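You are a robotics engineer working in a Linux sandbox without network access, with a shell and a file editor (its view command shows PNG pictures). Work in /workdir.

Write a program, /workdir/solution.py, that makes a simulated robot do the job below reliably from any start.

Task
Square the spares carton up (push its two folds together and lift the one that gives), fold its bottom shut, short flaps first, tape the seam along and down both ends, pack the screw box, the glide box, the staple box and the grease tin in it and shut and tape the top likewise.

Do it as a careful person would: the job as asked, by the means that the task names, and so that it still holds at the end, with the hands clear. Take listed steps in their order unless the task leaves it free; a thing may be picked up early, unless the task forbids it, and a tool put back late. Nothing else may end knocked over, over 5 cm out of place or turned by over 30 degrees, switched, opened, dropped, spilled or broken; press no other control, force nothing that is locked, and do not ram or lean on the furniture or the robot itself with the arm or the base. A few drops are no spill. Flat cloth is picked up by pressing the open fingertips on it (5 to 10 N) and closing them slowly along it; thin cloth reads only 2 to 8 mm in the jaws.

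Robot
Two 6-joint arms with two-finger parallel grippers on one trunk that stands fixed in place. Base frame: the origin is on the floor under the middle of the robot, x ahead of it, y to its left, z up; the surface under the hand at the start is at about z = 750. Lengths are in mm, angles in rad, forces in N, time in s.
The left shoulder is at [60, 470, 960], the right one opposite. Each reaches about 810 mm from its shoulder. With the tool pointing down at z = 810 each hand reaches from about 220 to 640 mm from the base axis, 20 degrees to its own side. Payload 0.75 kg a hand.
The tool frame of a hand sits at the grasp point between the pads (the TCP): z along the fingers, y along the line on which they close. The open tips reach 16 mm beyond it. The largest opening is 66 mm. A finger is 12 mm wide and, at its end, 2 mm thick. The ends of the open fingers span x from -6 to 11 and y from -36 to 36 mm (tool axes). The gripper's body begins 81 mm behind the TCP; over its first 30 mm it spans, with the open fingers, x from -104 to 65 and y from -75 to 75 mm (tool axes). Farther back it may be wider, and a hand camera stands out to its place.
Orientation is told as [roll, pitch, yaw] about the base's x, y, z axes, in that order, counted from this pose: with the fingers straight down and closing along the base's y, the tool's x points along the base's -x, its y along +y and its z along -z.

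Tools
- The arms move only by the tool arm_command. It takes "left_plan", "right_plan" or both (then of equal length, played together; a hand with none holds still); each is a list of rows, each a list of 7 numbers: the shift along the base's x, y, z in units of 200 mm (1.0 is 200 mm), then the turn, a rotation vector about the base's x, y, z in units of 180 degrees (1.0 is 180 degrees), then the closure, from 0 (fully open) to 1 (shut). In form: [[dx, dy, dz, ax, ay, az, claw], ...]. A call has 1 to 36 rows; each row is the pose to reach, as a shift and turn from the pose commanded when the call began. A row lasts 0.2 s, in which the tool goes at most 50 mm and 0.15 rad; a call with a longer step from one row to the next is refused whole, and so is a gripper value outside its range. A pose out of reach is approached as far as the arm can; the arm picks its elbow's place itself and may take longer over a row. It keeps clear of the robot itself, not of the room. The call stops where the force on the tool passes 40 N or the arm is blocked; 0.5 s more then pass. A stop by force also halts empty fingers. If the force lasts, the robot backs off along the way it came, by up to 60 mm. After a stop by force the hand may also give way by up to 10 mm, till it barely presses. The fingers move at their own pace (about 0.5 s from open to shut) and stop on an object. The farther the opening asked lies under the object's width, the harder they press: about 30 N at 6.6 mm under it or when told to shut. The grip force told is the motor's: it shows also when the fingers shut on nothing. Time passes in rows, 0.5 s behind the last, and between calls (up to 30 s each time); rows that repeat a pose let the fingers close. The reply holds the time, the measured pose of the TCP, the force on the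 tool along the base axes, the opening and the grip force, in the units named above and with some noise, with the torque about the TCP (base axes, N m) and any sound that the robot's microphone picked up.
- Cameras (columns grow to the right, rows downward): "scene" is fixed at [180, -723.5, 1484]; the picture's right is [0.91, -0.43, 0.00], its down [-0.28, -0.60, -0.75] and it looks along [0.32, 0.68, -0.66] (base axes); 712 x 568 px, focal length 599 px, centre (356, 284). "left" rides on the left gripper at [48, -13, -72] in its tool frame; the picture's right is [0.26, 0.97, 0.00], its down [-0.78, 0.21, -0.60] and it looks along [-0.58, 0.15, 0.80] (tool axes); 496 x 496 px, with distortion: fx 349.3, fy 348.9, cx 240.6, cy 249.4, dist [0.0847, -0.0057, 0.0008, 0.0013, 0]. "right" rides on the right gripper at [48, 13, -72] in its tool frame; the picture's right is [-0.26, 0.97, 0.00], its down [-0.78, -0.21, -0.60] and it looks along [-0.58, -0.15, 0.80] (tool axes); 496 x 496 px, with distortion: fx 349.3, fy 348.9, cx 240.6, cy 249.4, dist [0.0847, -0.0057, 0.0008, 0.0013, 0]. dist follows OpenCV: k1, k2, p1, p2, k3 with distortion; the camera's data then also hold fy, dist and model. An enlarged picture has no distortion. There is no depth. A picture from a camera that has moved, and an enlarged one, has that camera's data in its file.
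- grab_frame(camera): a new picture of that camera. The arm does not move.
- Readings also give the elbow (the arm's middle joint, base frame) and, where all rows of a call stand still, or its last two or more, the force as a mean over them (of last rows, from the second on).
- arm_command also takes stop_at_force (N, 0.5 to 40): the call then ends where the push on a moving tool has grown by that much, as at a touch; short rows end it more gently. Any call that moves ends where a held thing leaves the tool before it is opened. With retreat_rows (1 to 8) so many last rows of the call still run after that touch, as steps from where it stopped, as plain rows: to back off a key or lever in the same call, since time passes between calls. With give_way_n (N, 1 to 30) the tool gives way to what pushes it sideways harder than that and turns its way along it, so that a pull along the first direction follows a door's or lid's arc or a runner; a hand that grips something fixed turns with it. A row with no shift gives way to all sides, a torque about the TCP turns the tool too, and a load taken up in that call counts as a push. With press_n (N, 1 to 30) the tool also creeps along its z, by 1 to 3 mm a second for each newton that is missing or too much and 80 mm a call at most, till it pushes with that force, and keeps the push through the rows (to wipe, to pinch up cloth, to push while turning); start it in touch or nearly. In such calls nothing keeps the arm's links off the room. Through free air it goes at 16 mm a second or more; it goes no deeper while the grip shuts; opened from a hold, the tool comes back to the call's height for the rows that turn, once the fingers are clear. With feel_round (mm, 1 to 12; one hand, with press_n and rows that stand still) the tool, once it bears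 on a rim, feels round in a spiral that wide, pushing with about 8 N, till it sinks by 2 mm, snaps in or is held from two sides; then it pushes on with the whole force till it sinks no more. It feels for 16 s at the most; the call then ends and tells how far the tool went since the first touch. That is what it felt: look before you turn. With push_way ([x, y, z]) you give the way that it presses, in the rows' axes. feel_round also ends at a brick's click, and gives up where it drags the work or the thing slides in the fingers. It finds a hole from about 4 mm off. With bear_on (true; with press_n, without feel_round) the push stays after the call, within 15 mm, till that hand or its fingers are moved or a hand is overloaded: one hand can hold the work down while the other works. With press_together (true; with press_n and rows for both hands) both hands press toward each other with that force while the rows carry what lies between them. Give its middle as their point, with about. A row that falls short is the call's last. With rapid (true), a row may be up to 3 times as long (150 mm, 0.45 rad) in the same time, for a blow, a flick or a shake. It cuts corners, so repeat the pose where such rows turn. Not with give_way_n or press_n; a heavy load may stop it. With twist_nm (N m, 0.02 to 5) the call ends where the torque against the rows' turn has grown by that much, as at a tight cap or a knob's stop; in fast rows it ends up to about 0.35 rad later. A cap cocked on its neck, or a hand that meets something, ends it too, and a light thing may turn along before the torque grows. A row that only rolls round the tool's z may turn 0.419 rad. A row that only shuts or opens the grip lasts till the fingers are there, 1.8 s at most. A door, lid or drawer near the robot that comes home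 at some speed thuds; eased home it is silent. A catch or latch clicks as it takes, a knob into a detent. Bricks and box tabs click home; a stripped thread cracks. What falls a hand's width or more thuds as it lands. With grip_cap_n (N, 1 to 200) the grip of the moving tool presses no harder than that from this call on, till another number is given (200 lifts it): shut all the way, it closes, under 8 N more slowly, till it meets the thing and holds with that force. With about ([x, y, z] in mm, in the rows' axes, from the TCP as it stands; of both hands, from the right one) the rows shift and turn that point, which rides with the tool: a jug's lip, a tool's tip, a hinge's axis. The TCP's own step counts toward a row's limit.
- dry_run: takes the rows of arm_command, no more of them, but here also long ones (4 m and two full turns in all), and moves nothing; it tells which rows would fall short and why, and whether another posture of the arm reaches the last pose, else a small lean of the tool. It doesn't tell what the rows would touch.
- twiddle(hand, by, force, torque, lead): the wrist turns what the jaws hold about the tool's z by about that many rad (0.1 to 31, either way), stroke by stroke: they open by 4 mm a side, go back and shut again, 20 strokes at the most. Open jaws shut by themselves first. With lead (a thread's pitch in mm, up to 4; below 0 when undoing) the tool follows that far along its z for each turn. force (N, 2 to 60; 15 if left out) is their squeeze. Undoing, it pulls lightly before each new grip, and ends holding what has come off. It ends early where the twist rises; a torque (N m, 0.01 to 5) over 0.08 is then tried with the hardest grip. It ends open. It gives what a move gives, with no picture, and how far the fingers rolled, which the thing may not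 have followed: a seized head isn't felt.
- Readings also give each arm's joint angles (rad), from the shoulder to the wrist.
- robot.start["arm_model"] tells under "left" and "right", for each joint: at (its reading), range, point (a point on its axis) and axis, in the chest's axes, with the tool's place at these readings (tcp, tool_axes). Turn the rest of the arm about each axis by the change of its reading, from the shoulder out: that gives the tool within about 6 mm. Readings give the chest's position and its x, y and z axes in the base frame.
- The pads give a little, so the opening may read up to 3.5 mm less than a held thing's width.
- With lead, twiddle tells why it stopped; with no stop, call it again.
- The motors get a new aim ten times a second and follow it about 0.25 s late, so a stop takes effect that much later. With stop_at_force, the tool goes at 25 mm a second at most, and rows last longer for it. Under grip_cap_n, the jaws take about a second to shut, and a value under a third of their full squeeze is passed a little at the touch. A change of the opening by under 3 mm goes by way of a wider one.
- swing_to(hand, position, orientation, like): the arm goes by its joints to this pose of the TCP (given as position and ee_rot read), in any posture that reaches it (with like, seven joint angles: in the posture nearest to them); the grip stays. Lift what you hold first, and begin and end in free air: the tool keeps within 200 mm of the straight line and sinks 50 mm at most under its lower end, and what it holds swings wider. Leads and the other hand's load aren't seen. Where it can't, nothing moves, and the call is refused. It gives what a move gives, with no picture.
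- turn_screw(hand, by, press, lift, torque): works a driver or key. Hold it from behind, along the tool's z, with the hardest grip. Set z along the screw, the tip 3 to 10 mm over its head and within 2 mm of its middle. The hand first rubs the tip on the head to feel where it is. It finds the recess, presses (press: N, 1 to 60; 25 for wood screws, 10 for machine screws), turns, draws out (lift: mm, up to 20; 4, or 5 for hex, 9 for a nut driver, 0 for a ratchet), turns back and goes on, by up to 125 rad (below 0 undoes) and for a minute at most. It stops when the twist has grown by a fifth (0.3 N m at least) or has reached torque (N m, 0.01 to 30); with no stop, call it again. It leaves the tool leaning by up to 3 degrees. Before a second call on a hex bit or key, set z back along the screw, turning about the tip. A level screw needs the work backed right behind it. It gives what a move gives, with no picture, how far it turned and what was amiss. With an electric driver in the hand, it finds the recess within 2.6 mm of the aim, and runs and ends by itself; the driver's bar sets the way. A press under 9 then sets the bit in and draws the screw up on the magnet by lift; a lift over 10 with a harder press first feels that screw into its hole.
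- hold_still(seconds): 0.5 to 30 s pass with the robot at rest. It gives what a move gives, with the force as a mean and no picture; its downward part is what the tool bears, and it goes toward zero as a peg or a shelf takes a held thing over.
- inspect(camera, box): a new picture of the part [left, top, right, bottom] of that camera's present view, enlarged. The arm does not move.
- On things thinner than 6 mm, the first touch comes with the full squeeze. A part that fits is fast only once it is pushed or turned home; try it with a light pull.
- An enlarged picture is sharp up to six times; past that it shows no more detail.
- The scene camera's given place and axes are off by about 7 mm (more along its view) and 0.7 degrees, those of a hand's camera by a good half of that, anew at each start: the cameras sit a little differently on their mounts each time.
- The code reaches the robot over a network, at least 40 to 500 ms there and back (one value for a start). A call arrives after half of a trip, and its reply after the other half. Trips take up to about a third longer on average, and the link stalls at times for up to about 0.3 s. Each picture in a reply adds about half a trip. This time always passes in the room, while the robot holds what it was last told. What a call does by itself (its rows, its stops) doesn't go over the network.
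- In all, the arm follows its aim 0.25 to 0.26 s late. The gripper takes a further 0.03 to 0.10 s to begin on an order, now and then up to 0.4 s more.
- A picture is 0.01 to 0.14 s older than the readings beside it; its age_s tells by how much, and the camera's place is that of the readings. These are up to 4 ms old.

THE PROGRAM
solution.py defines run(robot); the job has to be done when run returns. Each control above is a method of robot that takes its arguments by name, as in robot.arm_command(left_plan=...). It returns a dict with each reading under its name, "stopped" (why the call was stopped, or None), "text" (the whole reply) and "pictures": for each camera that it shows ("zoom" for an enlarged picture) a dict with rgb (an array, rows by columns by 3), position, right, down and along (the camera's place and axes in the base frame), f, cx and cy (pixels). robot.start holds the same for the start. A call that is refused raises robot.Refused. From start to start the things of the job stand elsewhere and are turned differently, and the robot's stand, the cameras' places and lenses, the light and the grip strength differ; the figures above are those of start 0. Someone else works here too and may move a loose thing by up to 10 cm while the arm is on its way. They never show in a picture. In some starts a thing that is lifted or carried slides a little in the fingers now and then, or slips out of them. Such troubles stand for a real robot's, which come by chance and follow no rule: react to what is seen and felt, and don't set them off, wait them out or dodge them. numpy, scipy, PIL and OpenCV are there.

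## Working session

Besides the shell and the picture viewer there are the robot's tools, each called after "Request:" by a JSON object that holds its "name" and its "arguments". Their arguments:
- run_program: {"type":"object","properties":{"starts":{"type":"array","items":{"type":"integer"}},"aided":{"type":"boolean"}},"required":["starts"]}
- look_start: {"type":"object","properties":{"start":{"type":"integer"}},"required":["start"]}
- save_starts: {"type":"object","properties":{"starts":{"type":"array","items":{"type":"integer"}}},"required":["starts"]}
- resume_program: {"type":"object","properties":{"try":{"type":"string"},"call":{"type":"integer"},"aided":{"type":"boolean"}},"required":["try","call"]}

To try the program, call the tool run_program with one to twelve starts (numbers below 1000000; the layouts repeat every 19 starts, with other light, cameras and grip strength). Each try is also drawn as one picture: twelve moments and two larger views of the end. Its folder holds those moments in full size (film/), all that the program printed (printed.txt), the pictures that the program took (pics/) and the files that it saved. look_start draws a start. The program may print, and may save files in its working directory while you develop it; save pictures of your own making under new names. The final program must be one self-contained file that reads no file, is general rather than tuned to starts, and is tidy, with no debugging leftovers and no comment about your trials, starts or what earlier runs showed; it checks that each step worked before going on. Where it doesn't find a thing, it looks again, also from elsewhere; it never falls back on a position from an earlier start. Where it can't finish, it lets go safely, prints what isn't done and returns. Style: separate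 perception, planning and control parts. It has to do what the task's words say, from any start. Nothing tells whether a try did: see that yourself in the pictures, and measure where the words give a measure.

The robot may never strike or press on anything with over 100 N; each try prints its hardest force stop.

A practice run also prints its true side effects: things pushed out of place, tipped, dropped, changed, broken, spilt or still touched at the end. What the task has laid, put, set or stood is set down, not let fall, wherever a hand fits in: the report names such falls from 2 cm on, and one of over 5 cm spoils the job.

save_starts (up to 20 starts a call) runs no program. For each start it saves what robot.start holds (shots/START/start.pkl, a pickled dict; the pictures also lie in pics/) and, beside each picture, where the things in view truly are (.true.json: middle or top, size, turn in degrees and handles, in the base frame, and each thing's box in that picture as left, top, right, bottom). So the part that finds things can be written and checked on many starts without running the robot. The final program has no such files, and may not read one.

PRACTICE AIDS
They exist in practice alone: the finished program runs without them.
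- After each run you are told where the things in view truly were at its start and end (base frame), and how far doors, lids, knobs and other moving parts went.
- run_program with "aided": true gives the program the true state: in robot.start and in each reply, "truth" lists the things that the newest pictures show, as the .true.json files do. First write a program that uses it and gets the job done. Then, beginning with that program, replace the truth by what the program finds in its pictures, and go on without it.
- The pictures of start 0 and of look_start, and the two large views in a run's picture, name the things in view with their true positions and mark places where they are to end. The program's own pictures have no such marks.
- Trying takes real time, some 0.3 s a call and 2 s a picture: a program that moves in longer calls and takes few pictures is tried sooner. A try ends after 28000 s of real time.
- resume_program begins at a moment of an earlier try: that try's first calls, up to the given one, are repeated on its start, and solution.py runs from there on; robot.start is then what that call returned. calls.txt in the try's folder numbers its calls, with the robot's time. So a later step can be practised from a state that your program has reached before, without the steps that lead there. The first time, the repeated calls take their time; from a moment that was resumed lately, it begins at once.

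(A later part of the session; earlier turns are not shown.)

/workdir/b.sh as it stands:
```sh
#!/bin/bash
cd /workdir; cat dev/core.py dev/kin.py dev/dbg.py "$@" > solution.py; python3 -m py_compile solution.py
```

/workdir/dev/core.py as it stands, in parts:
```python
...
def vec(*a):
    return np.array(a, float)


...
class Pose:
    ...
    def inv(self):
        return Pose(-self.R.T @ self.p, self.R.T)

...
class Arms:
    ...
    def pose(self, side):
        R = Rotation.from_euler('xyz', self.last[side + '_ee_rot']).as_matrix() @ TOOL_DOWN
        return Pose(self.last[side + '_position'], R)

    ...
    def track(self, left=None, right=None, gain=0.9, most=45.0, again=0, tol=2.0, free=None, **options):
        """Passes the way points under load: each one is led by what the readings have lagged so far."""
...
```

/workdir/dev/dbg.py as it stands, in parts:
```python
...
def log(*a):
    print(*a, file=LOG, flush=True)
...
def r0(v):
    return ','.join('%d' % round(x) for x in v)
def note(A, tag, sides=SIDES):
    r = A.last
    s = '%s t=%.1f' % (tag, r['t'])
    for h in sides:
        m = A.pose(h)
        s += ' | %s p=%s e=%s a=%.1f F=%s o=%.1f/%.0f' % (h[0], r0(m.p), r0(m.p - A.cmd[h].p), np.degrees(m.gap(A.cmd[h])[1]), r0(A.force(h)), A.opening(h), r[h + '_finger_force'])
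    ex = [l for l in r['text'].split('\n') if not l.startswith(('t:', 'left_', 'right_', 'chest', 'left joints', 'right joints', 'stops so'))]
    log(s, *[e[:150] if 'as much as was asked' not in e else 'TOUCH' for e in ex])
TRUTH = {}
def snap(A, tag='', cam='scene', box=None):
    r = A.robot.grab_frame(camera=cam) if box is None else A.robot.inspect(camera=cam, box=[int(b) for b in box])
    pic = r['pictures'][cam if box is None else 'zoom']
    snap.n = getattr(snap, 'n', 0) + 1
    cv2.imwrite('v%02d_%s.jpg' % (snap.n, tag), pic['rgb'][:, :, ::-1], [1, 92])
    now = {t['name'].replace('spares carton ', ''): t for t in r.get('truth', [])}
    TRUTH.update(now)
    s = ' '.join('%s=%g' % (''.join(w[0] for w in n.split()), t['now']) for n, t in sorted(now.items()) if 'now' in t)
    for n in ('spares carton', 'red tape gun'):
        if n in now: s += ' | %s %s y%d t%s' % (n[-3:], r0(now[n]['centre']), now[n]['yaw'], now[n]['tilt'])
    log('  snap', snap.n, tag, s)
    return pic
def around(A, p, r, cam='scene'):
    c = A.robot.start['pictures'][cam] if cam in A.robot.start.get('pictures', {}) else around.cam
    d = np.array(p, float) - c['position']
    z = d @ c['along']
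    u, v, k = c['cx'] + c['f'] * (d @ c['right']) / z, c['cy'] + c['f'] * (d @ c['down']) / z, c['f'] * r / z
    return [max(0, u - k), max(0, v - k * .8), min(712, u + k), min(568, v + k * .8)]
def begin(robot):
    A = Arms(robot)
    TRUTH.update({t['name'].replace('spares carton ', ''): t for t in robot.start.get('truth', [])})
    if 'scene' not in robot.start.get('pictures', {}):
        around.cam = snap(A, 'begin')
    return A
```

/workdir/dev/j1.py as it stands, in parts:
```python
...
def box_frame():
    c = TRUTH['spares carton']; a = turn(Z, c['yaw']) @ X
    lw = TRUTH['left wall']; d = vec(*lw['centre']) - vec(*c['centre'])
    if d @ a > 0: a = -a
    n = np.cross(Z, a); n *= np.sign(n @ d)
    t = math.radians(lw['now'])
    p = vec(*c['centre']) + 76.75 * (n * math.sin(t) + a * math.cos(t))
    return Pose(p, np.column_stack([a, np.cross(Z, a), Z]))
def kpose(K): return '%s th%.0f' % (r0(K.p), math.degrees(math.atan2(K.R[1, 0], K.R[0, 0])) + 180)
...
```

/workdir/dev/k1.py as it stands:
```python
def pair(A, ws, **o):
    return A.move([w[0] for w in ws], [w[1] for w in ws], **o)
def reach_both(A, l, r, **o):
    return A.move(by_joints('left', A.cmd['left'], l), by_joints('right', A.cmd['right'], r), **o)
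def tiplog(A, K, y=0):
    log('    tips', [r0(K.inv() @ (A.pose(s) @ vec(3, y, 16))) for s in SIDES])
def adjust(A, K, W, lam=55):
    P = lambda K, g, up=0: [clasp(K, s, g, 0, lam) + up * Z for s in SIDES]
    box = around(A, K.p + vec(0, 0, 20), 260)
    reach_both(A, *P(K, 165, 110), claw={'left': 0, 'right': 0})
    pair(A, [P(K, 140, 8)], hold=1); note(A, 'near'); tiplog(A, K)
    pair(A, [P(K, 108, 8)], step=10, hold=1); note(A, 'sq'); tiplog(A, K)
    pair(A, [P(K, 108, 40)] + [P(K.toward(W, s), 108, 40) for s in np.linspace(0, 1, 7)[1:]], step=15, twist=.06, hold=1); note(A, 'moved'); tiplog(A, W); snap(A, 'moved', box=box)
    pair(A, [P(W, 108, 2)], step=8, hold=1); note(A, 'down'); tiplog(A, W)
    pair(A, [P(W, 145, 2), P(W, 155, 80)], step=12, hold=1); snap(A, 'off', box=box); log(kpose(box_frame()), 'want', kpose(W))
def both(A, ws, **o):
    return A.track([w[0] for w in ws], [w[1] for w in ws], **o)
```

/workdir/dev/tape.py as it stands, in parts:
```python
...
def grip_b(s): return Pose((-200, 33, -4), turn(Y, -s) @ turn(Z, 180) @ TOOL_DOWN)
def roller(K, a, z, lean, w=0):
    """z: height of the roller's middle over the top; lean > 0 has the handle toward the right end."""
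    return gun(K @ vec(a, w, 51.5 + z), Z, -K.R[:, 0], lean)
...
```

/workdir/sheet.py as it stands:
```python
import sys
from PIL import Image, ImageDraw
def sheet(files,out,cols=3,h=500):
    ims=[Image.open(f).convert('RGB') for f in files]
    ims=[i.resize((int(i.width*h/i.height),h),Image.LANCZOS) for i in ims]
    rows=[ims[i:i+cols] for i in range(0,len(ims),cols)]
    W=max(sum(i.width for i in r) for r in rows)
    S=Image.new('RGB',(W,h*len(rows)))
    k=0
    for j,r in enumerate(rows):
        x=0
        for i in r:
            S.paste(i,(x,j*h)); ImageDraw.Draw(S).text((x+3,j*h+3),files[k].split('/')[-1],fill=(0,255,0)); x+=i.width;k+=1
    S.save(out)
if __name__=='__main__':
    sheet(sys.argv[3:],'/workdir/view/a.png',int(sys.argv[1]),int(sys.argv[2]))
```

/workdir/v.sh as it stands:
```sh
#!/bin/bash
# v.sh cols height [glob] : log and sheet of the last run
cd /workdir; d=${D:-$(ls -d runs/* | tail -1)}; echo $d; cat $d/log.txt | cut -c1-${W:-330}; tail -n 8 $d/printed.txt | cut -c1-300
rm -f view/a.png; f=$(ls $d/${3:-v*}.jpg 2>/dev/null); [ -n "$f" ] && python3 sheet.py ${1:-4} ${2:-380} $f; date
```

View /workdir/view/a.png

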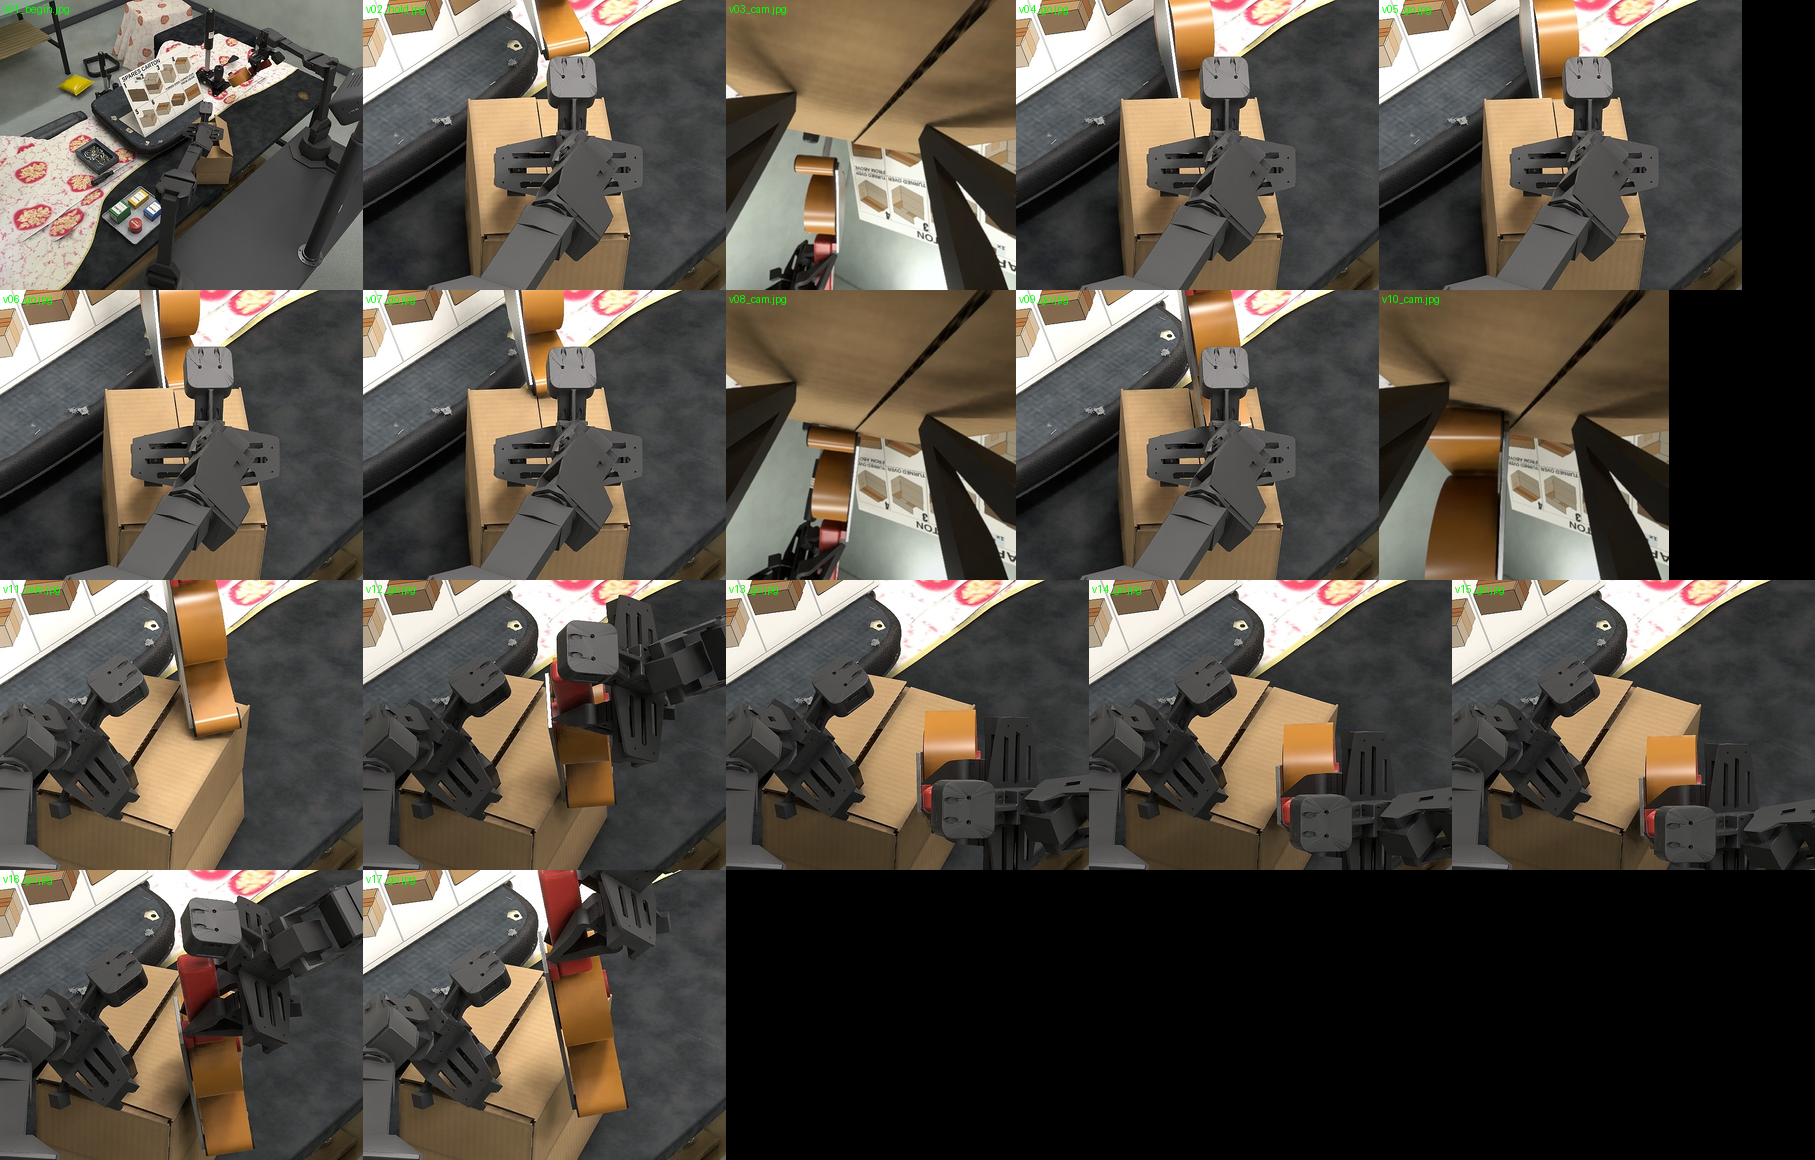

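```bash
cd /workdir; cut -c1-200 runs/038_start16/log.txt | grep -v "gun centre" | sed 's/ bbf.*| gun/ gun/' | head -44; grep -c . runs/046_start16/printed.txt; python3 sheet.py 2 620 runs/046_start16/v11*.jpg runs/046_start16/v10*.jpg
```

```text
go t=273.4 | r p=351,-382,1029 e=7,-5,10 a=3.4 F=0,-1,2 o=21.8/34
[155.7, -6.0, 4.3]
go t=275.9 | r p=357,-354,1022 e=5,-6,3 a=3.8 F=-5,-5,-8 o=21.8/33
[127.3, -4.1, -3.1]
go t=277.5 | r p=358,-346,1022 e=6,-6,3 a=3.8 F=-5,-6,-7 o=21.8/33
[119.8, -3.6, -2.7]
go t=279.0 | r p=359,-341,1022 e=7,-9,3 a=4.1 F=-4,-8,-7 o=21.8/34
[117.9, -2.3, -5.8]
go t=281.4 | r p=361,-340,1051 e=8,-8,-3 a=5.0 F=3,0,-12 o=21.8/33
[118.5, -3.1, 22.7]
  snap 1 go gun 357,-345,1006 y99 t85
go t=284.8 | r p=356,-340,1093 e=8,-4,-3 a=4.6 F=3,-1,-10 o=21.8/33
[115.2, -8.5, 67.4]
  snap 2 go gun 351,-344,1048 y99 t85
go t=288.5 | r p=360,-267,1096 e=7,-6,6 a=3.3 F=-3,-6,-6 o=21.8/33
[54.3, -6.9, 61.9]
  snap 3 go gun 358,-276,1053 y95 t87
go t=294.7 | r p=364,-218,1097 e=8,-6,7 a=3.4 F=-3,-7,-5 o=21.8/33
[4.5, -6.9, 62.8]
  snap 4 go gun 363,-226,1054 y95 t87
go t=298.6 | r p=371,-124,1096 e=8,-7,6 a=3.4 F=-3,-10,-4 o=21.8/33 heard: snap, rip
[-89.8, -8.3, 62.3]
  snap 5 go gun 370,-132,1054 y94 t87
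go t=302.0 | r p=376,-54,1094 e=9,-7,0 a=3.7 F=-4,-12,-9 o=21.8/33
[-155.4, -9.7, 57.9]
  snap 6 go gun 375,-63,1052 y96 t87
go t=304.3 | r p=376,-52,1080 e=9,-5,5 a=3.6 F=1,1,0 o=21.8/33
[-158.2, -9.5, 44.5]
  snap 7 go gun 375,-62,1038 y95 t87
go t=306.7 | r p=377,-53,1064 e=10,-1,15 a=2.9 F=3,8,7 o=21.8/33
[-164.4, -5.5, 32.4]
  snap 8 go gun 377,-60,1023 y92 t88
go t=309.1 | r p=377,-58,1058 e=10,0,32 a=3.9 F=1,6,16 o=21.9/33
[-170.0, -2.8, 33.2]
  snap 9 go gun 377,-62,1017 y89 t88
go t=314.8 | r p=382,-59,1160 e=11,4,-14 a=5.1 F=1,3,-10 o=21.9/33
[-145.8, -5.4, 121.7]
  snap 10 go gun 378,-69,1118 y102 t85
['back bottom flap', 'red tape gun', 'left wall', 'back wall', 'right bottom flap', 'left top flap', 'front top flap', 'right top flap', 'right wall', 'picking tray']
0
```

View /workdir/view/a.png

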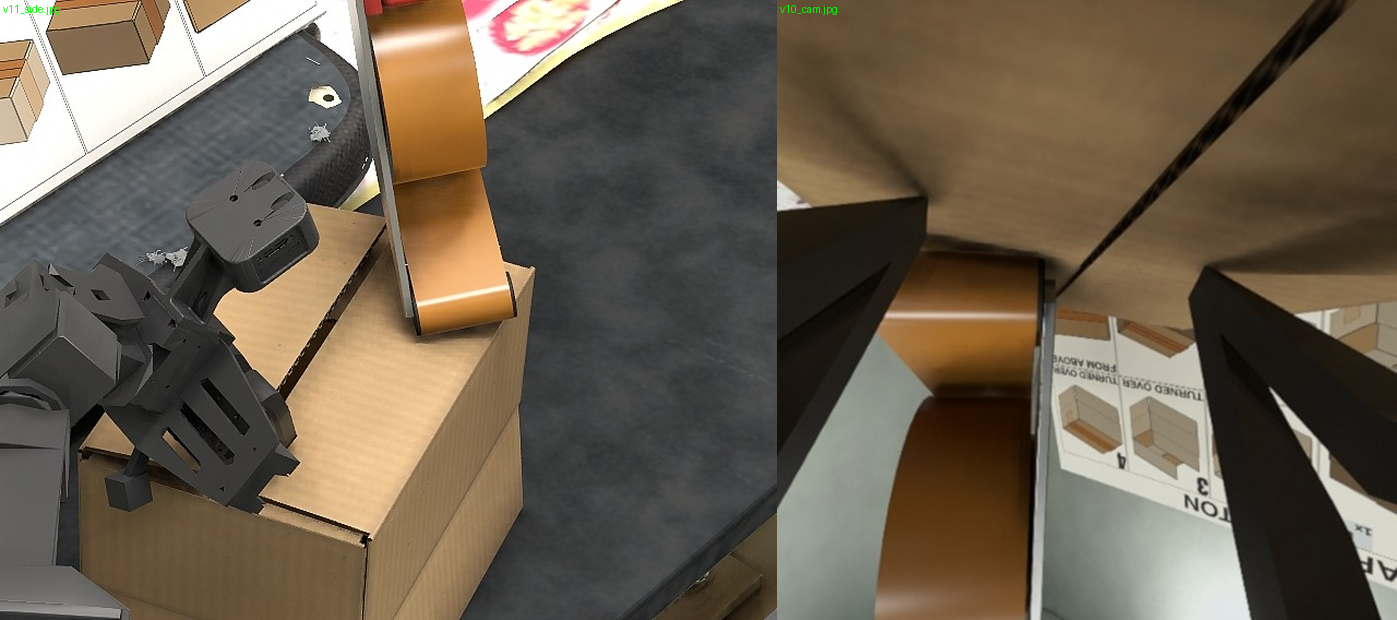

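```bash
cd /workdir; sed -n '123,134p' runs/046_start16/calls.txt | cut -c1-100; cat >> dev/dbg.py <<'E'
class Ear:
    def __init__(self, robot): self.r = robot; self.start = robot.start; self.Refused = robot.Refused
    def __getattr__(self, name):
        f = getattr(self.r, name)
        def call(**k):
            out = f(**k)
            for l in out['text'].split('\n'):
                if l.startswith('heard'): log('      ~', '%.1f' % out['t'], l)
            if out.get('stopped'): log('      ! stopped', str(out['stopped'])[:90])
            return out
        return call
E
sed -i 's/    A = Arms(robot)$/    A = Arms(Ear(robot))/; s/(.t:., .left_., /("heard", "t:", "left_", /' dev/dbg.py
cat >> dev/tape.py <<'E'
def true_gun(A, H):
    from scipy.optimize import least_squares
    g = TRUTH['red tape gun']; G = A.pose('right') @ H.inv()
    def make(x): return Pose(G.p + x[:3], Rotation.from_rotvec(x[3:] / 100).as_matrix() @ G.R)
    def res(x):
        T = make(x); yaw = math.radians(g['yaw'])
        return np.r_[T @ vec(-141.5, 50.5, 0) - g['centre'], T @ vec(-234.5, 33, 0) - g['handles'][0], math.degrees(math.acos(T.R[2, 2])) - g['tilt'],
                     57 * (T.R[1, 0] * math.cos(yaw) - T.R[0, 0] * math.sin(yaw)), x[3:] * .03]
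    return make(least_squares(res, np.zeros(6)).x)
def gun_log(A, K, H):
    T = K.inv() @ true_gun(A, H); z = T.R[:, 2]
    log('    TRUE roller', r0(T.p - vec(0, 0, 51.5)), 'lean %.0f yaw %.1f tilt %.1f' % (math.degrees(math.atan2(-T.R[0, 0], -T.R[2, 0])), math.degrees(math.asin(z[0])), math.degrees(math.asin(z[2]))), 'read', r0(K.inv() @ (A.pose('right') @ H.inv()).p - vec(0, 0, 51.5)))
E
sed -i "s/s = ' '.join('%s=%g' % (''.join(w\[0\] for w in n.split()), t\['now'\]) for n, t in sorted(now.items()) if 'now' in t)/s = ' '.join('%s=%.0f' % (''.join(w[0] for w in n.split()), t['now']) for n, t in sorted(now.items()) if 'now' in t and (abs(t['now']) > 4 and 'flap' in n or n == 'left wall'))/" dev/dbg.py
cat > dev/k6.py <<'E'
def run(robot):
    A = begin(robot); A.claw = {'left': 0, 'right': 1}
    K = box_frame(); log(kpose(K)); box = around(A, K.p + vec(0, 0, 50), 200)
    H = Pose((-3, -2, -8)) @ grip_b(50); u = K.R[:, 0]
    def go(ws, free=None, pic=True, fix=False, **o):
        nonlocal H
        ok = A.track(right=[roller(K, *w) @ H for w in ws], free=free, step=10, **o); note(A, str(ws[-1]), ['right'])
        snap(A, 'go', box=box); gun_log(A, K, H)
        if fix: H = true_gun(A, H).inv() @ A.pose('right')
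        assert ok
    go([(150, -20, 38), (142, -55, 38)], again=1, fix=True)
    go([(142, -55, 38)], again=2)
    go([(115, -55, 38)], u)
    go([(105, -50, 38)], u)
    go([(95, -40, 38)], u)
    go([(95, -25, 38)], u)
    go([(100, -10, 38)], u)
    go([(112, 8, 35), (108, 20, 32)], u)
    snap(A, 'cam', 'left')
    go([(90, 3, 28)], Z)
    go([(70, -8, 22)], Z)
    go([(45, -8, 15)], Z)
    go([(25, -8, 10)], Z)
    snap(A, 'cam', 'left')
E
./b.sh dev/j1.py dev/k1.py dev/tape.py dev/k6.py
```

```text
123 242.3 s grab_frame
124 249.1 s arm_command
125 251.9 s arm_command
126 255.3 s arm_command
127 256.6 s arm_command
128 258.4 s arm_command
129 260.1 s arm_command
130 262.1 s arm_command
131 262.5 s inspect
132 263.2 s grab_frame
133 265.6 s arm_command
134 267.4 s arm_command
```

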